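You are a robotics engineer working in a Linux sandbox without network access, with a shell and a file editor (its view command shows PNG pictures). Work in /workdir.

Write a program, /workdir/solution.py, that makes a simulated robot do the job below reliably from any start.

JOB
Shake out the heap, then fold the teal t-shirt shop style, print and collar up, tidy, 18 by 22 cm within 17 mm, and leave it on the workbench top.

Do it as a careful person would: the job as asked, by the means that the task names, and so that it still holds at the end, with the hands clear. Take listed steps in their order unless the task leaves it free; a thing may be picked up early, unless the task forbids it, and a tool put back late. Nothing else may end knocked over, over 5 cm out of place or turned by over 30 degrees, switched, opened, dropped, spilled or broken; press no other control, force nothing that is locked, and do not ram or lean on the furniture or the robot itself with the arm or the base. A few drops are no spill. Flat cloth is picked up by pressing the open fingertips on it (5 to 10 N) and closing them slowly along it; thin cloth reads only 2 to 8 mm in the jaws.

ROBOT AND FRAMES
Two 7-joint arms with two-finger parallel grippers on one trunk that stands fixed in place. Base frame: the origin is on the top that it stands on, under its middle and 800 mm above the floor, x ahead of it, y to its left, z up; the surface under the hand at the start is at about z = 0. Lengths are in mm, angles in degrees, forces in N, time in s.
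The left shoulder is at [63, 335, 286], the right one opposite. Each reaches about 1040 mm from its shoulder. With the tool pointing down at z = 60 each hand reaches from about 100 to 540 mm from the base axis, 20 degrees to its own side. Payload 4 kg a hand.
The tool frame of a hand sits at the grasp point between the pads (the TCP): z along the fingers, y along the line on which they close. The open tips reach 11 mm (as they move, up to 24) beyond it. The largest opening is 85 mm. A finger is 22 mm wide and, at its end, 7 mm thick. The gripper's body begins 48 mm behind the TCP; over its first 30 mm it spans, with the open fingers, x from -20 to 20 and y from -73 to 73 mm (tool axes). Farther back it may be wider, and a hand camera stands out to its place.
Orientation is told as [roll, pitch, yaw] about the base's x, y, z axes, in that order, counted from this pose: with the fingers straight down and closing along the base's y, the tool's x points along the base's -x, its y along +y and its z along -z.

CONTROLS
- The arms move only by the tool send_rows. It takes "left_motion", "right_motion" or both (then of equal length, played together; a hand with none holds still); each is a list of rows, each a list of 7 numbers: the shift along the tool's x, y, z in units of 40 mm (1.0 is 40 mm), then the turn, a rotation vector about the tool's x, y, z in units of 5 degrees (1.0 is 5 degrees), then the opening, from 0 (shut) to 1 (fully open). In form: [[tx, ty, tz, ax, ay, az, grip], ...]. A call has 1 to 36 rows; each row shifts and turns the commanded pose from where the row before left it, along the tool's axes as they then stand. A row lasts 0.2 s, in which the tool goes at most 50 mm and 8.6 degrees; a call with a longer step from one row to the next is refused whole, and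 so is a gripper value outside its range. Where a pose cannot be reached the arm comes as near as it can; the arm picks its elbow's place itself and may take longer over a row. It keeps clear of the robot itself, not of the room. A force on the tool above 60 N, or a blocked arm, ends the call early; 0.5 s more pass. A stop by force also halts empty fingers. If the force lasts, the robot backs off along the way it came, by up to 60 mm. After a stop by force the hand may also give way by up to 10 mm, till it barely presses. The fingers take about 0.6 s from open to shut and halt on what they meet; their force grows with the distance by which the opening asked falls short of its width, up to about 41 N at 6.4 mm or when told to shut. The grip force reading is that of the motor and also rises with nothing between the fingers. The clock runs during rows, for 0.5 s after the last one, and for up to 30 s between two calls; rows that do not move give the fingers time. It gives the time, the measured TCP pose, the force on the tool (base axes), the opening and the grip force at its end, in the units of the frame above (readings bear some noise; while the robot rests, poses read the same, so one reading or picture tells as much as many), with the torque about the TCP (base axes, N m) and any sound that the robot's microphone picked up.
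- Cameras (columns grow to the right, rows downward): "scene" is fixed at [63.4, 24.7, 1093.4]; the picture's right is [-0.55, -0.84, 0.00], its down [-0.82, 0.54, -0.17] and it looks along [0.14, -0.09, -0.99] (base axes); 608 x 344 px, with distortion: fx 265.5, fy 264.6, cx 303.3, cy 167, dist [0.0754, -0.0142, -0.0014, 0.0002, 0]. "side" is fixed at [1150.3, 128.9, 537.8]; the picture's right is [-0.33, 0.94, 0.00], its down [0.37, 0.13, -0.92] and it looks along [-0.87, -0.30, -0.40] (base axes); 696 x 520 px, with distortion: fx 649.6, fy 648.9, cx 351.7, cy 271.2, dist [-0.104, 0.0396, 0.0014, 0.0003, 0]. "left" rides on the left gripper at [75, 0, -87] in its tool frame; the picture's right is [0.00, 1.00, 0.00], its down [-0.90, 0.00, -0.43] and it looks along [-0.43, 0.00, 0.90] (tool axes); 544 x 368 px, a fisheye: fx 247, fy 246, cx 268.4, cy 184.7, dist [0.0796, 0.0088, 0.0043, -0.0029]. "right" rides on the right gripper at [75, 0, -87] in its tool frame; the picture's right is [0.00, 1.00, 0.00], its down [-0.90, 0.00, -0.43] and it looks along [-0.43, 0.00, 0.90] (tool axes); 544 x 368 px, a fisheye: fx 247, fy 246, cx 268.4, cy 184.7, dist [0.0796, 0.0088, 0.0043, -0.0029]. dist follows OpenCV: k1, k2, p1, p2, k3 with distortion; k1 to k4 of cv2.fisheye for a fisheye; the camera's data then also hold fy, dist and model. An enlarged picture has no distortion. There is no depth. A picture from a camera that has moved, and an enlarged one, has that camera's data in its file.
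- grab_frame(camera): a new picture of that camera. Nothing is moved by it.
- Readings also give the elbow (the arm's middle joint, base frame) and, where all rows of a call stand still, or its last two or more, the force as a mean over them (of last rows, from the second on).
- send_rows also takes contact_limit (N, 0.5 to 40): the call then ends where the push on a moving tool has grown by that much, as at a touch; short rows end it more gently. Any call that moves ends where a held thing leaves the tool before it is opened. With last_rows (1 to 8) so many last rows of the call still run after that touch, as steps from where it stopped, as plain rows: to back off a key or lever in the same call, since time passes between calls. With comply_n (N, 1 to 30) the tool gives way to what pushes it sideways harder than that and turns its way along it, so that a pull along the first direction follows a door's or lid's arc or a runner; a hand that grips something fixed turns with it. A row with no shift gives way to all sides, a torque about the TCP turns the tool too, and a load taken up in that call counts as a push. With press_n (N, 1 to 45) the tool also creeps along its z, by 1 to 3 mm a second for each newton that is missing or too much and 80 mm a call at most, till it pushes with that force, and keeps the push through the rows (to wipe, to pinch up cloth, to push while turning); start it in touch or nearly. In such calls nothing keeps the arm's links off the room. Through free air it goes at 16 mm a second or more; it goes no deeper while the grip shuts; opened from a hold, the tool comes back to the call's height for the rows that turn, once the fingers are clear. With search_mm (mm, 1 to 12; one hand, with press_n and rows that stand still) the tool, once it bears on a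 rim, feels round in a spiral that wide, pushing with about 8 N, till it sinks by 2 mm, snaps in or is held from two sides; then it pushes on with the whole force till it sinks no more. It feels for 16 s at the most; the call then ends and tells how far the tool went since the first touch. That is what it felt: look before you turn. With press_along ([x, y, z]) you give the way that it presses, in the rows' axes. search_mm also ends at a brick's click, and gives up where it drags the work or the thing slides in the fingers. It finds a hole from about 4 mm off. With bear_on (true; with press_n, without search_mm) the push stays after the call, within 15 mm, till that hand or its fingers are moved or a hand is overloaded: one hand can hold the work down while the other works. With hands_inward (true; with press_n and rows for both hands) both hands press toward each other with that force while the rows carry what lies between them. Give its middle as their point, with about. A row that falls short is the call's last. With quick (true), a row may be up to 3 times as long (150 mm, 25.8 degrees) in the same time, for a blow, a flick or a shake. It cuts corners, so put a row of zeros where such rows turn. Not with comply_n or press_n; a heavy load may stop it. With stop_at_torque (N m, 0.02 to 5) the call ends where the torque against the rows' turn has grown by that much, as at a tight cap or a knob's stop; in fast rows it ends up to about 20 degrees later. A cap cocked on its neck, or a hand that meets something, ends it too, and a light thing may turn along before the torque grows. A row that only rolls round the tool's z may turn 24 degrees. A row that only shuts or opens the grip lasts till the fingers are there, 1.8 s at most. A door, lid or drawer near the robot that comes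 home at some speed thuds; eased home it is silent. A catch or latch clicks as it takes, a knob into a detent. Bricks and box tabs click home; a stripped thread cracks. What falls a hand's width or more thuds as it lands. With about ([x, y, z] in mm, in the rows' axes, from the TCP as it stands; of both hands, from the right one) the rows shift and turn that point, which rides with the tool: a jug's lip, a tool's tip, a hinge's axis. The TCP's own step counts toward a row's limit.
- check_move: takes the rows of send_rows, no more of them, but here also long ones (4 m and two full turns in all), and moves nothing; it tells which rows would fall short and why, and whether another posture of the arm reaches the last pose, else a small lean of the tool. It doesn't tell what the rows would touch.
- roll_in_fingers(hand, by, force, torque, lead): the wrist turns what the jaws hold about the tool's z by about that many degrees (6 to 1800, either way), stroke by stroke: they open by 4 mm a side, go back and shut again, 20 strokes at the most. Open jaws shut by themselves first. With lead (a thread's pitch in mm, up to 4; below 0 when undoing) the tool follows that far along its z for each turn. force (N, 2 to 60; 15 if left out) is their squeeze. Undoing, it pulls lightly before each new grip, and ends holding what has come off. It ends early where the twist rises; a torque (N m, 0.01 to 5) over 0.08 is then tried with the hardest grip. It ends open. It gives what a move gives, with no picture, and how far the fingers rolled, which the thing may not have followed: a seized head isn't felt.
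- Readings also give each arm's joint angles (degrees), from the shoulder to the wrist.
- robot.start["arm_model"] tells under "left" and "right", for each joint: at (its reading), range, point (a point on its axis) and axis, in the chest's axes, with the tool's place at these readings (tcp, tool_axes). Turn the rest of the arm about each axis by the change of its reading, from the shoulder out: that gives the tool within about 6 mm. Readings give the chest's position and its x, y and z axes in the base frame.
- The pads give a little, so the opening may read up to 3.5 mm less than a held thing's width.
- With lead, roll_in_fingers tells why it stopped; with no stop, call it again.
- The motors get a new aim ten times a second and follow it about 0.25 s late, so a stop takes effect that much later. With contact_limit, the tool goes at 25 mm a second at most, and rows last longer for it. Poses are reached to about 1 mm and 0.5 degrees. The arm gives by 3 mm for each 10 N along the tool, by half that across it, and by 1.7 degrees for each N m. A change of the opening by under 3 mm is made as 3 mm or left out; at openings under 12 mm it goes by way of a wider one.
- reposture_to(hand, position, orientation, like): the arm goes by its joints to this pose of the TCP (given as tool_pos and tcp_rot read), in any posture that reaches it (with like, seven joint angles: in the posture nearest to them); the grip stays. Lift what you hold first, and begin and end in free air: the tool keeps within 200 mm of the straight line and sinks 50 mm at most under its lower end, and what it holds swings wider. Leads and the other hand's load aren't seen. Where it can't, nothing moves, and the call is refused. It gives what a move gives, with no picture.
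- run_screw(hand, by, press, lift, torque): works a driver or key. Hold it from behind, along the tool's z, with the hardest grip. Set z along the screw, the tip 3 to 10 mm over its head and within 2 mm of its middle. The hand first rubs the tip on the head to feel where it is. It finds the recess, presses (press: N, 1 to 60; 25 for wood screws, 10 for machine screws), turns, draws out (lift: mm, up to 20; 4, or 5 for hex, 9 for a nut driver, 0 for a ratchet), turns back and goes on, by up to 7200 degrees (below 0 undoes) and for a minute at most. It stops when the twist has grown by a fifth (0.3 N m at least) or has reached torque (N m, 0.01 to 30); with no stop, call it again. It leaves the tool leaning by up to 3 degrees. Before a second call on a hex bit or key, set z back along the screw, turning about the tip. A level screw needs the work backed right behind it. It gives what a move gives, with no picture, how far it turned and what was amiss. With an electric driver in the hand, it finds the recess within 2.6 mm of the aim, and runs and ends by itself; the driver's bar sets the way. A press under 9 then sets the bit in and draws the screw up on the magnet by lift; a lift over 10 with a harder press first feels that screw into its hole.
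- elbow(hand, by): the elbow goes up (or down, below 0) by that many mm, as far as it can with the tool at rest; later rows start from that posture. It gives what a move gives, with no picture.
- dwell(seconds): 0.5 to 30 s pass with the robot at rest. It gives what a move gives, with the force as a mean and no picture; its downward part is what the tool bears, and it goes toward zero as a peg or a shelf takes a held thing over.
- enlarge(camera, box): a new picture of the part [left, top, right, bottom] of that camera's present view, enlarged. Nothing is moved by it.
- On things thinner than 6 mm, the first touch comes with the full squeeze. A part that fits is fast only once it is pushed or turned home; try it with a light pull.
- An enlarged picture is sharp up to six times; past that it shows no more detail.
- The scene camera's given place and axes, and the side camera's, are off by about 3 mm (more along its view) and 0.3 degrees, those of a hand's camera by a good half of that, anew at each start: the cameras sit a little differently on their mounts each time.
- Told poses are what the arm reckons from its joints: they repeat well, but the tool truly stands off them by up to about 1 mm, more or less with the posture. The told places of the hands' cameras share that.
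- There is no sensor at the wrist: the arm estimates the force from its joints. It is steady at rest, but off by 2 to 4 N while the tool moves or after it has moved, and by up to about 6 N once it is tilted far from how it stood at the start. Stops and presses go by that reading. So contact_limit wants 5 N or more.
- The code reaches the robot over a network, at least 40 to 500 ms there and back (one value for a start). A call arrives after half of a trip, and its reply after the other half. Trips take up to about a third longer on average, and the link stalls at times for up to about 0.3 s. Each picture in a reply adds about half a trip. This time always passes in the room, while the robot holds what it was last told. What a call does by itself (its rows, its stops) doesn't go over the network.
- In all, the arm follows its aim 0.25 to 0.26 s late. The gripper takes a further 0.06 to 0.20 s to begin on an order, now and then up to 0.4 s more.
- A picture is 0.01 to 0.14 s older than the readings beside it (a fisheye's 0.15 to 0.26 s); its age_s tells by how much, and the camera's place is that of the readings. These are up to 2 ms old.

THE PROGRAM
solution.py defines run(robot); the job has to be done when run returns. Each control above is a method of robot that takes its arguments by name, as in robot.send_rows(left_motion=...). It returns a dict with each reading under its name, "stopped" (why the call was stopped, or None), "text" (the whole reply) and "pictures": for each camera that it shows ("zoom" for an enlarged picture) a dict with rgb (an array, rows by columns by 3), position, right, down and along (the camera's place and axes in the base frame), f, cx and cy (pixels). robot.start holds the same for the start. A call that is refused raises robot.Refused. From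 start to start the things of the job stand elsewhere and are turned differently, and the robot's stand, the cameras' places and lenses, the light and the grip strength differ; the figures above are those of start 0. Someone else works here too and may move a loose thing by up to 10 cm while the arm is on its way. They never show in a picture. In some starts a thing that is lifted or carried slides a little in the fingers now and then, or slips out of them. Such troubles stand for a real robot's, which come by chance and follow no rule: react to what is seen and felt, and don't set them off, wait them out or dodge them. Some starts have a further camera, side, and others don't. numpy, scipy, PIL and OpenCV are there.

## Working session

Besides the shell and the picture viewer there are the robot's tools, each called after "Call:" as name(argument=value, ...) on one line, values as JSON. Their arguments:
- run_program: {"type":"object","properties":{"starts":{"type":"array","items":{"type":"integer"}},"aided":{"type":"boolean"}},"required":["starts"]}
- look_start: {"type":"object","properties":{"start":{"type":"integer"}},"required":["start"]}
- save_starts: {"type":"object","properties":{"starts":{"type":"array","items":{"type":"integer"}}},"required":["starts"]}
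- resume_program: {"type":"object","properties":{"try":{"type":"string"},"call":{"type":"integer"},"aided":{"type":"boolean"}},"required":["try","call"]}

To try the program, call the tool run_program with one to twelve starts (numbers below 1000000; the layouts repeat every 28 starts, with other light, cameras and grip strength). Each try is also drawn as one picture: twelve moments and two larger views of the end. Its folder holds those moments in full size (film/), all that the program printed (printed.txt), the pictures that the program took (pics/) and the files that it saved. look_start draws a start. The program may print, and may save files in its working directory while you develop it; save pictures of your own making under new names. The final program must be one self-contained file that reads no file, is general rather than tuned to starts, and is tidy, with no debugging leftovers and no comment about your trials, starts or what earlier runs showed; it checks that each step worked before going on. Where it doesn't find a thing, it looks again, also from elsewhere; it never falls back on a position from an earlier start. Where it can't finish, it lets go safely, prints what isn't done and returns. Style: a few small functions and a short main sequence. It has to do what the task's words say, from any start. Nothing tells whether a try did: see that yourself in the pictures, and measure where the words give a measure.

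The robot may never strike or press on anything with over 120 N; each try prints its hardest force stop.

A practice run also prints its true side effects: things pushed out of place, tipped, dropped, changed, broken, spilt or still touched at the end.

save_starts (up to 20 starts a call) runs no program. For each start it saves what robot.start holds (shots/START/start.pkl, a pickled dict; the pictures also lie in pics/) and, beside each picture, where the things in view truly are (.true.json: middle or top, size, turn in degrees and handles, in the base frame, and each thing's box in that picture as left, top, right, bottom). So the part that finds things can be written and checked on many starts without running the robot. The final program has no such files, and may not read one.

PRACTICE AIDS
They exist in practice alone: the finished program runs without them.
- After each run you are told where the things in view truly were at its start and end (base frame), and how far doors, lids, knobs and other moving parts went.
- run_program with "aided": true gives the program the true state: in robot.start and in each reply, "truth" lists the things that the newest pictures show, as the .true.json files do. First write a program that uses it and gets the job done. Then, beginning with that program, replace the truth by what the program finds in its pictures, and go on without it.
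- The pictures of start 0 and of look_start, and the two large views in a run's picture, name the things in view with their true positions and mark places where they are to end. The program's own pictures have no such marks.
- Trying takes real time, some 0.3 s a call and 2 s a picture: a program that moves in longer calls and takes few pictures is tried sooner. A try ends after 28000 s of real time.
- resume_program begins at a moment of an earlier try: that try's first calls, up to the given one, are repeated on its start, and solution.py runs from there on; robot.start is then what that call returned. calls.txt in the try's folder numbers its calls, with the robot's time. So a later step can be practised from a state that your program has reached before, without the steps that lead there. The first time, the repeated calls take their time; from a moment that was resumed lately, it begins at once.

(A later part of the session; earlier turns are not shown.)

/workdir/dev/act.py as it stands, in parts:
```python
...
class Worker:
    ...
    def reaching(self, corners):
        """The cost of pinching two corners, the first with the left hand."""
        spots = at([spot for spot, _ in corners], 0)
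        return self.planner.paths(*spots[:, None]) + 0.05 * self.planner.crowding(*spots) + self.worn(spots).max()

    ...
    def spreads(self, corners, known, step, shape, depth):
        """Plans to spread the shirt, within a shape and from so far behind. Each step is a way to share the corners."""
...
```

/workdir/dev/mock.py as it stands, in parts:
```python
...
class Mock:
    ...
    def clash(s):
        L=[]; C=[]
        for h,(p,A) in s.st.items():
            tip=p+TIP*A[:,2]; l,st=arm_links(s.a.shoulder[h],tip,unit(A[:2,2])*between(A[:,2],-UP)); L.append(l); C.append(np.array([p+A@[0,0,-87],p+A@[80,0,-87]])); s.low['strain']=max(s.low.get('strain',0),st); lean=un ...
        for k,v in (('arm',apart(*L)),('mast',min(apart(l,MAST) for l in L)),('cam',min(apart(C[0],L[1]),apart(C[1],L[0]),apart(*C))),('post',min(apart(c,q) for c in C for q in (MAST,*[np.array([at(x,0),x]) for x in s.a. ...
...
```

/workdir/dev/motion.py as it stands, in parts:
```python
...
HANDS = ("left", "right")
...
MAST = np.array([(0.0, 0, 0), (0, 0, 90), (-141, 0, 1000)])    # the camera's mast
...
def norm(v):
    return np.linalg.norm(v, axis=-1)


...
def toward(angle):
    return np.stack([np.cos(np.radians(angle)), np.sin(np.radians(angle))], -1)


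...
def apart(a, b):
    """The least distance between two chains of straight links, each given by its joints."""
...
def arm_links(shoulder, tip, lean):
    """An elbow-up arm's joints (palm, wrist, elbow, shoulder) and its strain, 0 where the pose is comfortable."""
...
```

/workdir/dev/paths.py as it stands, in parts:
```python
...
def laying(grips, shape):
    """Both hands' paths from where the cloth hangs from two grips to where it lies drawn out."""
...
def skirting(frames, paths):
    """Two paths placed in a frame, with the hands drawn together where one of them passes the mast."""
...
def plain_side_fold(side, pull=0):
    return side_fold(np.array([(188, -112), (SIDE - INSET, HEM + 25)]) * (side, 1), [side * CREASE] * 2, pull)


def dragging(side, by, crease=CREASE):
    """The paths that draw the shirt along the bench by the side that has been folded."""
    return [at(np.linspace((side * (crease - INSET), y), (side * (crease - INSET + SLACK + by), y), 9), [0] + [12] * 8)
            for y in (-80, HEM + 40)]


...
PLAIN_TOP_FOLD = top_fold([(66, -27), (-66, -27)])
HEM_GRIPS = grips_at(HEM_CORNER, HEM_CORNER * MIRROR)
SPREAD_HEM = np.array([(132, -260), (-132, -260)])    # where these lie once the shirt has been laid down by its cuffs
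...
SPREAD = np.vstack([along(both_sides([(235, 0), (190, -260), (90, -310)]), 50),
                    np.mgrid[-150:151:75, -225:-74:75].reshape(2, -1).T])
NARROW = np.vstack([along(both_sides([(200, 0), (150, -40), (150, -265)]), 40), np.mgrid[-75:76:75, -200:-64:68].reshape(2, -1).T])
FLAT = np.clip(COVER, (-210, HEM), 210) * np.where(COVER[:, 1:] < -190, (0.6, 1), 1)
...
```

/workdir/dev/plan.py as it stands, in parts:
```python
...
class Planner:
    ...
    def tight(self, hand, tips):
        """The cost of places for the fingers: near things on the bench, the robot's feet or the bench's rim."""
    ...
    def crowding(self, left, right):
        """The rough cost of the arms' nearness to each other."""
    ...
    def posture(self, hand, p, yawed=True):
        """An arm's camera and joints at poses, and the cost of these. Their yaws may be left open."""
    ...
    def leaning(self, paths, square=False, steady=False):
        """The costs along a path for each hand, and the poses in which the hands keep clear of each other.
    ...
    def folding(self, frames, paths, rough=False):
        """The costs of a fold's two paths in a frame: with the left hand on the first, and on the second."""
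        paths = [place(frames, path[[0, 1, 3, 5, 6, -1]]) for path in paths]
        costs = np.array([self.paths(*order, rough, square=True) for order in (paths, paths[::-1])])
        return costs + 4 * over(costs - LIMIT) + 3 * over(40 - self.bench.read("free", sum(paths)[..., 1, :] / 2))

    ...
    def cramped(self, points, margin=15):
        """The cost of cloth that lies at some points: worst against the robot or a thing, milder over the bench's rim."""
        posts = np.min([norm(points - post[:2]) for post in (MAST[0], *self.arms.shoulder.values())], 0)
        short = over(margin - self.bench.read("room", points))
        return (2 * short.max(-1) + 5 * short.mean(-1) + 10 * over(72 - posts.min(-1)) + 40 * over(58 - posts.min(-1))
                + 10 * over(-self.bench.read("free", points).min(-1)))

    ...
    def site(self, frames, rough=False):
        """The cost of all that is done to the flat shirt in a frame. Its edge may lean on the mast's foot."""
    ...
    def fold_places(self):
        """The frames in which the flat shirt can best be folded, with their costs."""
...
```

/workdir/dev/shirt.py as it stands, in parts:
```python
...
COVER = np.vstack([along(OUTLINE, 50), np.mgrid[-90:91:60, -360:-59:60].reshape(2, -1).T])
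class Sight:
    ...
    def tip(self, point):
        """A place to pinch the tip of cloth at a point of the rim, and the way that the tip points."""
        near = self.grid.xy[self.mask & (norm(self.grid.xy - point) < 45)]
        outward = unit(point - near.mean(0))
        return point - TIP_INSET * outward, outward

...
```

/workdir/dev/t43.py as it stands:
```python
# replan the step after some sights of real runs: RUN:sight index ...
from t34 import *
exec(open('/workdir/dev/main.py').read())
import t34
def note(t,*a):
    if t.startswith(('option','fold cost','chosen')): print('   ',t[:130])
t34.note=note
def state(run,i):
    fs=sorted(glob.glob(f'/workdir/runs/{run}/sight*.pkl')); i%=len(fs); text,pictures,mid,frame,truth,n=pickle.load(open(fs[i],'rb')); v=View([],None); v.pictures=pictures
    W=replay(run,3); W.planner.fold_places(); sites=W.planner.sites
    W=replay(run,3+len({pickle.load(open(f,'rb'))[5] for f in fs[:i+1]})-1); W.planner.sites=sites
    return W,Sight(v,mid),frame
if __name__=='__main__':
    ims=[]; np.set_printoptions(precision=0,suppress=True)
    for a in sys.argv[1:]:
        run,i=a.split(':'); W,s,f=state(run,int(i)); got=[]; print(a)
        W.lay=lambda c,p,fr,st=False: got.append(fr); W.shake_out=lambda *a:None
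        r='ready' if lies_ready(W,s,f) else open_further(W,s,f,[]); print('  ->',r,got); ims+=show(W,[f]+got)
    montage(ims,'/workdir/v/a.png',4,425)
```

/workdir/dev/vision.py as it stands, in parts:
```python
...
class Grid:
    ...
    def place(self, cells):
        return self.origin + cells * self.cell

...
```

```bash
cd /workdir && sed -i 's/np.mgrid\[-75:76:75, -200:-64:68\]/np.mgrid[-90:91:60, -210:-49:53]/' dev/paths.py && cat > dev/t61.py <<'E'
# stand C: spread options from a strip in front
from t43 import *
np.set_printoptions(precision=0,suppress=True,linewidth=170)
t34.note=lambda t,*a: print('   ',t[:150])
W,s,f=state('016_start57',5); P=W.planner
ends=s.ends(); corners=[s.tip(e) for e in ends]; print(corners)
corners=[(np.array([200.,190]),np.array([0,1.])),(np.array([200.,-190]),np.array([0,-1.]))]
print('reach',W.reaching(corners))
print([(round(p[0]),p[3]) for p in W.spreads(corners,False,1,NARROW,265)][:2])
paths=np.maximum(laying(np.array([(200,0),(-200,0.)]),SPREAD),(-np.inf,-265,0))
for a in (-90,-100,-110,-120,-130):
  for r in (325,340):
    fr=np.array([*(r*toward(a+90)),a]); P2=paths[::-1]
    ways=skirting(fr,[p[[0,2,4,5]] for p in P2]); c,poses=P.leaning(ways)
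    print(fr,'cramped',P.cramped(place(fr,NARROW)).round(),'along',c,'crowd',P.crowding(*ways),'hem',P.paths(*(place(fr,[(x,y,0)]) for x,y in SPREAD_HEM[::-1])).round(),'tight',P.tight('left',ways[0]),P.tight('right',ways[1]))
E
python3 dev/t61.py
```

```text
[(array([ 211., -339.]), array([-0.,  1.])), (array([ 281., -702.]), array([ 0., -1.]))]
reach 26.01311523311627
    spreads 1 265 reach 26 best [  32. -432.   38.] 591 cramped 108 lay 233
[]
[325.   0. -90.] cramped 197.0 along [1085.  266.   18.  346.] crowd [210.  25.   0.   0.] hem 108.0 tight [272. 125.   0. 170.] [278. 127.   0. 176.]
[340.   0. -90.] cramped 87.0 along [645. 186.  26. 440.] crowd [185.   0.   0.   0.] hem 82.0 tight [249.  85.   3. 217.] [254.  87.   6. 222.]
[ 320.  -56. -100.] cramped 238.0 along [436. 705.  34. 300.] crowd [0. 0. 0. 0.] hem 98.0 tight [ 44.  16.  13. 270.] [341. 677.  12.  21.]
[ 335.  -59. -100.] cramped 119.0 along [591. 726.  44. 391.] crowd [0. 0. 0. 0.] hem 77.0 tight [ 23.  11.  29. 300.] [503. 702.   6.  82.]
[ 305. -111. -110.] cramped 339.0 along [182. 781. 573. 309.] crowd [0. 0. 0. 0.] hem 113.0 tight [ 12.   0.  16. 286.] [ 91. 769. 539.  10.]
[ 319. -116. -110.] cramped 159.0 along [ 332. 1009.  293.  334.] crowd [0. 0. 0. 0.] hem 87.0 tight [  7.   0.  32. 321.] [277. 998. 243.   4.]
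[ 281. -162. -120.] cramped 399.0 along [  80.  425. 2333.  866.] crowd [0. 0. 0. 0.] hem 236.0 tight [  0.   0.  68. 326.] [  17.  333. 2233.  522.]
[ 294. -170. -120.] cramped 199.0 along [ 345.  736. 2099.  519.] crowd [0. 0. 0. 0.] hem 99.0 tight [  0.   0. 104. 356.] [  24.  699. 1970.  144.]
[ 249. -209. -130.] cramped 402.0 along [  30.   37. 4804. 2543.] crowd [0. 0. 0. 0.] hem 167.0 tight [  0.   0. 133. 326.] [   8.   22. 3718. 2156.]
[ 260. -219. -130.] cramped 274.0 along [  33.  102. 4853. 2107.] crowd [0. 0. 0. 0.] hem 292.0 tight [  0.   0. 180. 356.] [  13.   86. 3723. 1693.]
```

```bash
cd /workdir && cat > dev/t62.py <<'E'
# stand C: hem lay and folds in detail
from t43 import *
np.set_printoptions(precision=0,suppress=True,linewidth=190)
t34.note=lambda t,*a: None
W,s,f=state('016_start57',5); P=W.planner; F,C=P.fold_places()
print([(F[i],round(C[i])) for i in range(4)])
def detail(paths,square=False):
    cost,poses=P.leaning(paths,square); L=[P.posture(h,p,square) for h,p in zip(HANDS,poses)]
    print('  along',cost,'clash',clash(L[0][0],L[1][0]),'crowd',P.crowding(*paths))
    for h,p,(l,k) in zip(HANDS,poses,L):
        ll,st=arm_links(W.arms.shoulder[h],p[:,:3],p[:,4:6])
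        print('   ',h,p[:,:3].round().astype(int).tolist(),'lean',norm(p[:,4:6]),'cost',k,'strain',st,'tight',P.tight(h,p[:,:3]),'mast',apart(ll,MAST))
f=np.array([224.,240,0])
print('lay'); detail(skirting(f,[p[[0,2,4,5]] for p in laying(HEM_GRIPS,COVER)]))
print('site',P.site(f[None]))
def fold(name,f,paths):
    c=P.folding(f,paths); print(name,c); detail([place(f,p[[0,1,3,5,6,-1]]) for p in paths][::(1,-1)[c.argmin()]],True)
fold('first',f,plain_side_fold(-1))
for by in (65,): 
    fold('drag',f,dragging(-1,by)); g=f-(by,0,0); fold('second',g,plain_side_fold(1)); fold('top',g,PLAIN_TOP_FOLD)
E
python3 dev/t62.py
```

```text
[(array([224., 240.,   0.]), 2117), (array([240., 217.,  -8.]), 2354), (array([216., 240.,   0.]), 2441), (array([256., 218.,  -8.]), 2456)]
lay
  along [279. 199. 202. 299.] clash [14.  0.  0.  0.] crowd [689.   0.   0.   0.]
    left [[356, 283, 438], [356, 139, 294], [356, -57, 98], [356, -155, 10]] lean [28. 14.  0. 14.] cost [251. 199. 176. 276.] strain [12.  0.  0.  0.] tight [196. 196. 176. 268.] mast [352. 349. 299. 293.]
    right [[92, 283, 438], [92, 139, 294], [111, -57, 98], [92, -155, 10]] lean [66.  0.  0. 21.] cost [13.  0. 25. 24.] strain [0. 0. 0. 0.] tight [ 0.  0. 22. 11.] mast [251. 167. 147. 181.]
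site [1719.]
first [ 432. 8525.]
  along [294. 127.  51.  27.  17.  19.] clash [20. 12.  2.  0.  0.  0.] crowd [ 0.  0. 32.  0.  0.  0.]
    left [[36, 128, 0], [36, 128, 14], [75, 128, 68], [155, 128, 88], [192, 128, 75], [227, 128, 16]] lean [10. 32. 21. 28. 14. 14.] cost [246.  87.  22.  17.   8.  10.] strain [10.  0.  0.  0.  0.  0.] tight [28. 28. 10.  0.  0.  0.] mast [103. 126. 155. 256. 264. 285.]
    right [[95, -153, 0], [95, -153, 14], [113, -153, 32], [149, -153, 43], [166, -153, 38], [182, -153, 12]] lean [18. 32. 32. 15. 15. 15.] cost [27. 29. 27. 10.  9.  9.] strain [0. 0. 0. 0. 0. 0.] tight [10. 10.  8.  1.  0.  0.] mast [141. 200. 219. 213. 227. 237.]
drag [  80. 7465.]
  along [27. 29. 35. 42. 46. 59.] clash [12.  2.  1.  3.  4.  9.] crowd [  0.   0.   0.  34.  89. 170.]
    left [[166, 160, 0], [156, 160, 12], [136, 160, 12], [116, 160, 12], [106, 160, 12], [86, 160, 12]] lean [14. 21. 32. 32. 32. 32.] cost [ 9. 15. 26. 30. 31. 33.] strain [0. 0. 0. 0. 0. 0.] tight [ 0.  2.  7. 10. 12. 14.] mast [212. 242. 245. 226. 216. 197.]
    right [[166, -138, 0], [156, -138, 12], [136, -138, 12], [116, -138, 12], [106, -138, 12], [86, -138, 12]] lean [10. 21. 15. 15. 15. 21.] cost [ 6. 12.  9.  9. 10. 17.] strain [0. 0. 0. 0. 0. 0.] tight [0. 0. 0. 0. 1. 4.] mast [204. 227. 186. 168. 160. 163.]
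second [ 445. 1268.]
  along [326. 254. 219.  16.  25.  31.] clash [0. 0. 0. 0. 0. 2.] crowd [0. 0. 0. 0. 0. 0.]
    left [[347, 128, 0], [347, 128, 14], [308, 128, 68], [228, 128, 88], [191, 128, 75], [156, 128, 16]] lean [ 0.  0.  0.  0. 14. 21.] cost [228. 156.  62.   0.   8.  12.] strain [0. 0. 0. 0. 0. 0.] tight [228. 156.  62.   0.   0.   0.] mast [332. 332. 332. 275. 262. 222.]
    right [[288, -153, 0], [288, -153, 14], [270, -153, 32], [234, -153, 43], [217, -153, 38], [201, -153, 12]] lean [ 0.  0.  0. 15. 15. 15.] cost [ 98.  98. 156.  16.  16.  17.] strain [0. 0. 0. 0. 0. 0.] tight [35. 35. 12.  0.  0.  0.] mast [326. 327. 313. 290. 273. 255.]
top [  337. 21909.]
  along [275. 214.   8.  47.  23. 122.] clash [61.  0.  2. 27.  8.  5.] crowd [445. 445. 274. 142. 262. 546.]
    left [[225, 213, 0], [225, 213, 14], [225, 135, 134], [225, -25, 169], [225, -100, 142], [225, -184, 22]] lean [14. 32. 28. 32. 32. 28.] cost [ 9. 19.  6.  6.  6. 17.] strain [0. 0. 0. 0. 0. 0.] tight [0. 0. 0. 0. 0. 0.] mast [328. 342. 323. 301. 291. 276.]
    right [[93, 213, 0], [93, 213, 14], [93, 135, 134], [93, -25, 169], [93, -100, 142], [93, -184, 22]] lean [14. 33.  0. 28. 14. 30.] cost [204. 195.   1.  14.   9. 101.] strain [0. 0. 0. 0. 0. 0.] tight [25. 25.  0.  0.  0. 28.] mast [188. 183. 155. 166. 173. 155.]
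```

```bash
cd /workdir && ls dev dev/old18 && cat dev/build.sh && for f in motion vision shirt paths plan act main; do cmp dev/$f.py dev/old18/$f.py; done; wc -l dev/old18/*
```

```text
dev:
act.py
base.py
build.sh
close.py
e1.py
e2.py
e3.py
ids.txt
last.py
lg.sh
log.py
m0.py
m1.py
main.py
mock.py
mont.py
motion.py
motion_old.py
old
old10
old11
old12
old14
old15
old15b
old16
old17
old18
old8
old9
paths.py
pk.py
pk2.py
plan.py
shirt.py
short.py
sights.py
sub.py
t1.py
t10.py
t11.py
t12.py
t13.py
t14.py
t15.py
t16.py
t17.py
t18.py
t19.py
t2.py
t20.py
t21.py
t22.py
t23.py
t24.py
t25.py
t26.py
t27.py
t28.py
t29.py
t3.py
t30.py
t31.py
t32.py
t33.py
t34.py
t35.py
t36.py
t37.py
t38.py
t39.py
t4.py
t40.py
t41.py
t42.py
t43.py
t44.py
t45.py
t46.py
t47.py
t48.py
t49.py
t5.py
t50.py
t51.py
t52.py
t53.py
t54.py
t55.py
t56.py
t57.py
t58.py
t59.py
t6.py
t60.py
t61.py
t62.py
t7.py
t8.py
t9.py
tools.py
vision.py
x0.py
x1.py
x10.py
x11.py
x12.py
x13.py
x2.py
x3.py
x4.py
x5.py
x6.py
x7.py
x8.py
x9.py

dev/old18:
act.py
main.py
motion.py
paths.py
plan.py
shirt.py
vision.py
#!/bin/sh
cd /workdir/dev
if [ "$1" = final ]; then cat motion.py vision.py shirt.py paths.py plan.py act.py main.py | grep -v '^ *note(\|instrument(robot)' > ../solution.py
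else cat motion.py vision.py shirt.py paths.py plan.py act.py main.py log.py $1 > ../solution.py; fi
dev/paths.py dev/old18/paths.py differ: byte 4951, line 99
dev/act.py dev/old18/act.py differ: byte 11982, line 227
  276 dev/old18/act.py
  142 dev/old18/main.py
  276 dev/old18/motion.py
  101 dev/old18/paths.py
  313 dev/old18/plan.py
  165 dev/old18/shirt.py
  168 dev/old18/vision.py
 1441 total
```

```bash
cd /workdir && mkdir -p dev/oldC && cp dev/act.py dev/paths.py dev/oldC/ && cp dev/old18/act.py dev/old18/paths.py dev/ && sh dev/build.sh final && python3 -m py_compile solution.py && wc solution.py && sed -n 1,450p solution.py
```

```text
 1429  9550 75904 solution.py
"""Shakes out a t-shirt, lays it flat on its print, and folds it shop style.

Lengths are in mm and angles in degrees, in the robot's base frame. A "frame" (x, y, angle)
places the shirt's own coordinates on the bench: origin at the back of the neck, y toward the collar.
"""
import contextlib
import itertools

import cv2
import numpy as np
from scipy.optimize import least_squares
from scipy.spatial.transform import Rotation

HANDS = ("left", "right")
UPPER_ARM, FOREARM, WRIST_TO_TIP = 421.0, 314.0, 333.5
TIP = 24.0                # shut fingertips beyond the TCP
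OPEN, PINCH = 85.0, 44.0    # the largest opening, and the one that a pinch begins with
DOWN = np.diag([-1.0, 1.0, -1.0])
UP = np.array([0.0, 0.0, 1.0])
MAST = np.array([(0.0, 0, 0), (0, 0, 90), (-141, 0, 1000)])    # the camera's mast


class Trouble(Exception):
    """A step did not work; the shirt is put down and looked at again."""


class Unfinished(Exception):
    """The job cannot be finished."""


# ---------------------------------------------------------------- geometry

def norm(v):
    return np.linalg.norm(v, axis=-1)


def unit(v):
    return np.asarray(v, float) / np.maximum(norm(v), 1e-9)[..., None]


def heading(v):
    return np.degrees(np.arctan2(v[..., 1], v[..., 0]))


def toward(angle):
    return np.stack([np.cos(np.radians(angle)), np.sin(np.radians(angle))], -1)


def across(v):
    return np.stack([-v[..., 1], v[..., 0]], -1)


def between(a, b):
    return np.degrees(np.arccos(np.clip((unit(a) * unit(b)).sum(-1), -1, 1)))


def wrap(angle, period=360):
    return (angle + period / 2) % period - period / 2


def over(value):
    return np.maximum(value, 0)


def at(xy, z):
    xy = np.asarray(xy, float)[..., :2]
    return np.concatenate([xy, np.broadcast_to(z, xy.shape[:-1])[..., None]], -1)


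def gap(point, a, b):
    """Distance, seen from above, of a point from the stretch between a and b."""
    way, offset = b[..., :2] - a[..., :2], point[..., :2] - a[..., :2]
    share = np.clip((offset * way).sum(-1) / ((way * way).sum(-1) + 1e-9), 0, 1)
    return norm(offset - share[..., None] * way)


def apart(a, b):
    """The least distance between two chains of straight links, each given by its joints."""
    def dot(p, q):
        return np.einsum("i...,i...", p, q)

    a, b = (np.moveaxis(np.array(chain, np.float32, ndmin=max(a.ndim, b.ndim)), (-2, -1), (0, 1)).copy() for chain in (a, b))
    least = np.inf
    for (p, u), (q, v) in itertools.product(zip(a, np.diff(a, axis=0)), zip(b, np.diff(b, axis=0))):
        w, s = p - q, 0.5
        uu, vv, uv, uw, vw = dot(u, u) + 1e-3, dot(v, v) + 1e-3, dot(u, v), dot(u, w), dot(v, w)
        for _ in range(3):
            t = np.clip((vw + s * uv) / vv, 0, 1)
            s = np.clip((t * uv - uw) / uu, 0, 1)
        nearest = w + s * u - t * v
        least = np.minimum(least, dot(nearest, nearest))
    return np.sqrt(least)


def place(frame, points):
    """Points given in a frame (or in many frames), in the base frame; a height is kept."""
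    points = np.asarray(points, float)
    x_axis = toward(frame[..., None, 2])
    xy = frame[..., None, :2] + points[:, :1] * x_axis + points[:, 1:2] * across(x_axis)
    return at(xy, points[:, 2]) if points.shape[1] == 3 else xy


def within(frame, points):
    """Base-frame points in a frame's own coordinates."""
    return (np.asarray(points)[..., :2] - frame[:2]) @ toward(frame[2] + np.array([0, 90])).T


def along(polygon, spacing):
    """Evenly spaced points on a closed polygon."""
    return np.vstack([np.linspace(a, b, int(np.ceil(norm(b - a) / spacing)), endpoint=False)
                      for a, b in zip(polygon, np.roll(polygon, -1, 0))])


# ---------------------------------------------------------------- arms

def pose(tip, yaw, lean=(0, 0), opening=0):
    """Fingertip place, yaw, the way the fingers lean (degrees, as a level vector), opening."""
    p = np.zeros((*np.broadcast_shapes(np.shape(tip)[:-1], np.shape(yaw), np.shape(lean)[:-1]), 7))
    p[..., :3], p[..., 3], p[..., 4:6], p[..., 6] = tip, yaw, lean, opening
    return p


def axes_of(p):
    lean = Rotation.from_rotvec([p[5], -p[4], 0], degrees=True)
    return (lean * Rotation.from_euler("z", p[3], degrees=True)).as_matrix() @ DOWN


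def finger_axis(lean):
    angle = np.radians(norm(lean))
    return at(unit(lean) * np.sin(angle)[..., None], -np.cos(angle))


def arm_links(shoulder, tip, lean):
    """An elbow-up arm's joints (palm, wrist, elbow, shoulder) and its strain, 0 where the pose is comfortable."""
    axis = finger_axis(lean)
    wrist = tip - WRIST_TO_TIP * axis
    span, ahead = norm(wrist - shoulder), unit(wrist - shoulder)
    forward = np.clip((UPPER_ARM ** 2 + span ** 2 - FOREARM ** 2) / (2 * span), -UPPER_ARM, UPPER_ARM)
    upward = np.sqrt(UPPER_ARM ** 2 - forward ** 2)
    elbow = shoulder + ahead * forward[..., None] + unit(UP - ahead[..., 2:] * ahead) * upward[..., None]
    outward = unit((tip - shoulder)[..., :2])
    elbow_out, wrist_out = (((joint - shoulder)[..., :2] * outward).sum(-1) for joint in (elbow, wrist))
    links = np.stack(np.broadcast_arrays(tip - 100 * axis, wrist, elbow, shoulder), -2)
    return links, (over(span - 712) + over(275 - span) + over(200 - wrist_out) + over(35 - elbow_out)
                   + 5 * over(between(wrist - elbow, axis) - 109) + over(105 - apart(links, MAST)))


class Arms:
    def __init__(self, robot):
        self.robot = robot
        self.reading = dict(robot.start)
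        model = robot.start["arm_model"]
        self.shoulder = {h: at(model[h]["point"][0], 0) + robot.start["chest position"] for h in HANDS}
        self.base_sign = {h: np.sign(model[h]["axis"][0][2]) for h in HANDS}
        self.wrist_sign = {h: np.sign(np.dot(model[h]["axis"][6], model[h]["tool_axes"][2])) for h in HANDS}
        self.opening = {h: min(self.width(h), OPEN) for h in HANDS}

    def width(self, hand):
        return self.reading[hand + "_gripper_width"]

    def holds(self, hand):
        return self.opening[hand] < 10 and self.width(hand) > 1.2

    def tool(self, hand):
        turn = Rotation.from_euler("xyz", self.reading[hand + "_tcp_rot"], degrees=True)
        return np.array(self.reading[hand + "_tool_pos"], float), turn.as_matrix() @ DOWN

    def wrist(self, hand):
        tcp, axes = self.tool(hand)
        return tcp - (WRIST_TO_TIP - TIP) * axes[:, 2]

    def bearing(self, hand, xy):
        return heading(np.asarray(xy)[..., :2] - self.shoulder[hand][:2])

    def yaw_range(self, hand, links, lean):
        """The lowest and highest yaw that keep the last joint clear of its ends, however the elbow stands."""
        forearm, axis = links[..., 1, :] - links[..., 2, :], finger_axis(lean)
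        bend = forearm - axis * (forearm * axis).sum(-1, keepdims=True)
        middle = self.bearing(hand, links[..., 0, :]) + 180
        skew = wrap(heading(bend + axis * bend[..., 2:] / (1 - axis[..., 2:])) - middle, 180)
        return middle + over(skew) - 150, middle - over(-skew) + 150

    def now(self, hand):
        tcp, axes = self.tool(hand)
        lean = unit(axes[:2, 2]) * between(axes[:, 2], -UP)
        upright = Rotation.from_rotvec([-lean[1], lean[0], 0], degrees=True).as_matrix() @ axes
        by_joint = self.bearing(hand, tcp) + 180 - self.wrist_sign[hand] * self.reading[hand + "_joint angles"][6]
        yaw = by_joint + wrap(heading(-upright[:, 0]) - by_joint)
        return pose(tcp + TIP * axes[:, 2], yaw, lean, self.opening[hand])

    def bodies(self):
        """The robot and its mast as spheres (x, y, z, radius)."""
        links = [((0, 0, 0), (0, 0, 45), 52), ((35, 0, 90), (-75, 0, 90), 34), (*MAST[1:], 24)]
        for hand in HANDS:
            shoulder, elbow, wrist = self.shoulder[hand], self.reading[hand + "_elbow"], self.wrist(hand)
            links += [(at(shoulder, 0), shoulder, 56), (shoulder, elbow, 66), (elbow, wrist, 66),
                      (wrist, self.tool(hand)[0], 72)]
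        return np.array([[*p, radius] for a, b, radius in links for p in np.linspace(a, b, 24)])

    def reach(self, hand, tip, yaw=None, lean=(0, 0), opening=None):
        """The pose at a tip, leaning as near to the wish as the arm's reach allows."""
        tip, extra = np.asarray(tip, float), np.arange(-45, 71, 2.5)
        leans = np.asarray(lean) + extra[:, None] * toward(self.bearing(hand, tip))
        links, strain = arm_links(self.shoulder[hand], tip, leans)
        best = np.argmin(10 * strain + np.abs(extra) + 100 * over(norm(leans) - 38 - tip[2] / 4))
        yaw = np.clip(self.now(hand)[3] if yaw is None else yaw, *self.yaw_range(hand, links[best], leans[best]))
        return pose(tip, yaw, leans[best], self.opening[hand] if opening is None else opening)

    def send(self, rows, **options):
        self.reading.update(self.robot.send_rows(**{h + "_motion": r for h, r in rows.items()}, **options))
        return self.reading["stopped"]

    def rows(self, hand, poses):
        tcp, axes = self.tool(hand)
        rows = []
        for p in poses:
            new_axes = axes_of(p)
            new_tcp = p[:3] - TIP * new_axes[:, 2]
            turn = Rotation.from_matrix(axes.T @ new_axes).as_rotvec(degrees=True)
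            rows.append([*(axes.T @ (new_tcp - tcp) / 40), *(turn / 5), p[6] / OPEN])
            tcp, axes = new_tcp, new_axes
        return np.array(rows).tolist()

    def follow(self, ways, step=44.0, **options):
        """Takes each hand through its list of poses, all hands in time with each other."""
        ways = {h: np.array([self.now(h), *way]) for h, way in ways.items()}
        legs = np.diff(list(ways.values()), axis=1)
        counts = np.maximum(norm(legs[..., :3]) / step, norm(legs[..., 3:6]) / 7).max(0).astype(int) + 1
        paths = {h: np.vstack([np.linspace(way[i], way[i + 1], count + 1)[1:] for i, count in enumerate(counts)])
                 for h, way in ways.items()}
        bearings = [self.bearing(h, path[:, :3] - WRIST_TO_TIP * finger_axis(path[:, 4:6])) for h, path in paths.items()]
        sweeps = np.append(0, np.abs(wrap(np.diff(bearings))).max(0, initial=0))
        shares = np.cumsum(np.maximum(sweeps / 40, 1 / 35))    # the elbows lag in a sweep, so long ones are split
        calls = np.ceil(shares / shares[-1] * np.ceil(shares[-1]) - 1e-6)
        for call in np.unique(calls):
            if sweeps[calls == call].sum() > 12:
                self.raise_elbows()
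            parts = {h: path[calls == call] for h, path in paths.items()}
            self.opening.update({h: part[-1][6] for h, part in parts.items()})
            stopped = self.send({h: self.rows(h, part) for h, part in parts.items()}, **options)
            if stopped and "contact_limit" in options:
                return True
            if stopped or any(norm(self.now(h)[:3] - part[-1][:3]) > 30 for h, part in parts.items()):
                raise Trouble((stopped or "a hand fell short of its aim").split(";")[0])
        return False

    def raise_elbows(self):
        for hand in HANDS:
            sideways = across(toward(self.bearing(hand, self.wrist(hand))))
            if abs((self.reading[hand + "_elbow"] - self.shoulder[hand])[:2] @ sideways) > 70:
                self.reading.update(self.robot.elbow(hand=hand, by=200))

    def swing(self, hand, p):
        """Takes an empty hand to a pose by its joints, elbow up. Tells whether it got there."""
        shoulder, axes = self.shoulder[hand], axes_of(p)
        _, wrist, elbow, _ = arm_links(shoulder, p[:3], p[4:6])[0]
        bearing = self.bearing(hand, wrist)
        like = [self.base_sign[hand] * bearing, between(elbow - shoulder, UP), 0,
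                between(elbow - shoulder, wrist - elbow), 0, between(wrist - elbow, axes[:, 2]),
                self.wrist_sign[hand] * wrap(bearing + 180 - p[3])]
        try:
            self.reading.update(self.robot.reposture_to(
                hand=hand, position=(p[:3] - TIP * axes[:, 2]).tolist(), like=np.array(like).tolist(),
                orientation=Rotation.from_matrix(axes @ DOWN).as_euler("xyz", degrees=True).tolist()))
        except self.robot.Refused:
            return False
        return norm(self.now(hand)[:3] - p[:3]) < 30

    def circle(self, hand, goal):
        """Takes an empty hand to a pose on a way round its own base."""
        shoulder, ends = self.shoulder[hand][:2], np.array([self.now(hand), goal])
        way = np.linspace(*ends, 5)
        way[:, :2] = shoulder + (np.linspace(*norm(ends[:, :2] - shoulder), 5)[:, None]
                                 * toward(np.linspace(*self.bearing(hand, ends), 5)))
        for p in way[1:]:
            self.follow({hand: [self.reach(hand, p[:3], p[3], p[4:6])]})


# ---------------------------------------------------------------- pictures

def project(picture, points):
    """Pixels of base-frame points in a picture; -1 for points that it cannot show."""
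    local = (points - picture["position"]) @ np.array([picture["right"], picture["down"], picture["along"]]).T
    depth = np.maximum(local[..., 2], 1e-6)
    x, y = local[..., 0] / depth, local[..., 1] / depth
    r2 = x * x + y * y
    k = picture.get("dist")
    if picture.get("model") == "fisheye":
        angle = np.arctan(np.sqrt(r2))
        scale = angle * np.polyval([*k[3::-1], 1], angle ** 2) / np.sqrt(r2 + 1e-12)
        x, y = x * scale, y * scale
    elif k is not None:
        scale = np.polyval([k[4], k[1], k[0], 1], r2)
        x, y = (x * scale + 2 * k[2] * x * y + k[3] * (r2 + 2 * x * x),
                y * scale + k[2] * (r2 + 2 * y * y) + 2 * k[3] * x * y)
    pixels = np.stack([picture["cx"] + picture["f"] * x, picture["cy"] + picture.get("fy", picture["f"]) * y], -1)
    return np.where((r2 < 3.0)[..., None], pixels, -1)


class Grid:
    """A square of the bench plane as an image: columns along x, rows along y."""

    def __init__(self, middle, size, cell):
        self.origin, self.cell, self.count = np.asarray(middle[:2], float) - size / 2, cell, int(size / cell)
        self.xy = self.place(np.stack(np.meshgrid(np.arange(self.count), np.arange(self.count)), -1))

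    def place(self, cells):
        return self.origin + cells * self.cell

    def cells(self, xy):
        return (np.asarray(xy)[..., :2] - self.origin) / self.cell

    def read(self, image, xy):
        cells = np.clip(np.rint(self.cells(xy)).astype(int), 0, self.count - 1)
        return image[cells[..., 1], cells[..., 0]]

    def warp(self, picture, image, height=0.0):
        pixels = project(picture, at(self.xy, height)).astype(np.float32)
        return cv2.remap(image, pixels, None, cv2.INTER_LINEAR)


def grow(mask, cells):
    """Dilates a mask, or erodes it where cells is below zero."""
    disc = cv2.getStructuringElement(cv2.MORPH_ELLIPSE, (2 * abs(cells) + 1,) * 2)
    return (cv2.dilate if cells > 0 else cv2.erode)(mask.astype(np.uint8), disc) > 0


def bridge(mask, cells):
    """Closes a mask's narrow gaps, or takes its narrow parts away where cells is below zero."""
    return grow(grow(mask, cells), -cells)


def largest_part(mask, count=1):
    """The largest connected part of a mask, or some of the largest, with the holes filled."""
    contours = cv2.findContours(mask.astype(np.uint8), cv2.RETR_EXTERNAL, cv2.CHAIN_APPROX_NONE)[0]
    return cv2.drawContours(np.zeros(mask.shape, np.uint8), sorted(contours, key=cv2.contourArea)[-count:], -1, 1, -1) > 0


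def rooted(mask, seeds, share=0.3):
    """The connected parts of a mask that hold some seeds, at least a share of what the best part holds."""
    labels = cv2.connectedComponents(mask.astype(np.uint8), connectivity=4)[1]
    roots = np.bincount(labels[seeds & mask], minlength=labels.max() + 1)
    return (roots > share * roots.max())[labels]


def convex(mask):
    hull = np.zeros(mask.shape, np.uint8)
    if mask.any():
        cv2.fillConvexPoly(hull, cv2.convexHull(cv2.findNonZero(mask.astype(np.uint8))), 1)
    return hull > 0


def depth_in(mask):
    """Distance in cells from a mask's edge: above zero inside it, below zero outside."""
    inside, outside = (cv2.distanceTransform(m.astype(np.uint8), cv2.DIST_L2, 5) for m in (mask, ~mask))
    return np.where(mask, inside - 0.5, 0.5 - outside)


def is_teal(rgb, least=0.12, tinge=0.14):
    red, green, blue = np.moveaxis(rgb.astype(np.float32), -1, 0)
    return (green - red > least * (green + red) + 4) & (np.abs(green - blue) < tinge * (green + blue) + 2)


def clear_pixels(picture, bodies):
    """Where a picture shows the room, not the robot (given as spheres) or the lens's rim."""
    rows, columns = picture["rgb"].shape[:2]
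    clear = np.zeros((rows, columns), np.uint8)
    clear[2:-2, 2:-2] = 1
    depths = (bodies[:, :3] - picture["position"]) @ picture["along"]
    for (column, row), depth, radius in zip(project(picture, bodies[:, :3]), depths, bodies[:, 3]):
        if depth > 130 and (column, row) != (-1, -1):
            cv2.circle(clear, (int(column), int(row)), int(picture["f"] * radius / depth), 0, -1)
    if picture.get("model") == "fisheye":
        row, column = np.mgrid[:rows, :columns]
        right, down = (column - picture["cx"]) / picture["f"], (row - picture["cy"]) / picture["f"]
        fingers = (down > 0.1) & ((np.abs(right) > 0.28) | (down > 0.52))
        clear[fingers | (np.hypot(right, down) > 1.15)] = 0
    return clear


class View:
    """Some pictures of the same moment, and the robot's body as it stood then."""

    def __init__(self, pictures, bodies):
        self.pictures = [(p, clear_pixels(p, bodies)) for p in pictures]

    def layers(self, grid, height=0.0):
        """Each picture on a grid: its colours, where they count, and whether a hand's camera took it."""
        for picture, clear in self.pictures:
            yield (grid.warp(picture, picture["rgb"], height), grid.warp(picture, clear, height) > 0,
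                   picture.get("model") == "fisheye")


class Bench:
    """The map of the bench. Every picture votes on each cell that it shows.

    It tells how far a place is from the top's rim (inland), from any thing (free) and from both (room),
    and how far inside the space over the top and the open floor beside it (aloft).
    """

    def __init__(self):
        self.grid = Grid((200, 0), 2400, 6)
        self.bare, self.plain = np.zeros((2, self.grid.count, self.grid.count))
        self.maps = dict.fromkeys(("inland", "free", "room", "aloft"), self.bare - 100)

    def read(self, name, xy):
        return self.grid.read(self.maps[name], xy)

    def spots(self, room, every=3):
        spots = self.grid.xy[::every, ::every].reshape(-1, 2)
        return spots[self.read("room", spots) > room]

    def find_cloth(self, view):
        """The middle of the largest patch that is plainly teal, or None."""
        teal = np.any([is_teal(rgb, 0.17, 0.08) for rgb, _, _ in view.layers(self.grid, 20)], 0)
        patch = largest_part(bridge(teal, -2))
        return self.grid.xy[patch].mean(0) if patch.sum() * self.grid.cell ** 2 > 8000 else None

    def add(self, view, cloth_middle):
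        for rgb, seen, close in view.layers(self.grid):
            cloth = largest_part(is_teal(rgb) & (norm(self.grid.xy - cloth_middle) < 330))
            colour = np.log(cv2.GaussianBlur(rgb.astype(np.float32), (0, 0), 0.8) + 8)
            light, tint = colour.mean(-1), colour - colour.mean(-1, keepdims=True)
            slope = np.hypot(*(cv2.Sobel(light, -1, *d) for d in ((1, 0), (0, 1)))) / 8
            seen, cloth = grow(seen, -2), grow(cloth, 3)
            smooth = seen & (slope < 0.025) & ~cloth
            known = self.maps["room"] > 40
            seeds = smooth & (known if known.any() else grow(cloth, 10))
            if seeds.sum() < 150:
                continue
            alike = (norm(tint - np.median(tint[seeds], 0)) < 0.08) & (np.abs(light - np.median(light[seeds])) < 0.42)
            bare = grow(rooted(bridge(smooth & alike, -2), seeds, 0.01 if known.any() else 0.3), 1)
            votes = np.select([bare, ~seen, cloth, grow(cloth, 5)], [1, 0, 0.2, -0.1], -0.45)
            self.bare = np.clip(self.bare + votes * (1 if close else 0.3), -2, 2)
            self.plain += seen * np.where(slope < 0.04, 1, -1.5)
            self.measure()

    def measure(self):
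        top = bridge(self.bare > 0, 3)
        hull = convex(largest_part(top))
        air = grow(grow(cv2.blur(np.float32(self.plain > 0), (13, 13)) > 0.7, -14), 19) & ~grow(hull, -3)
        space = largest_part(rooted(hull | bridge(air, -6), hull))
        masks = {"inland": hull, "free": space & (top | air), "room": top & hull, "aloft": space}
        self.maps = {name: depth_in(mask) * self.grid.cell for name, mask in masks.items()}


# ---------------------------------------------------------------- the shirt

def both_sides(half):
    half = np.array(half, float)
```

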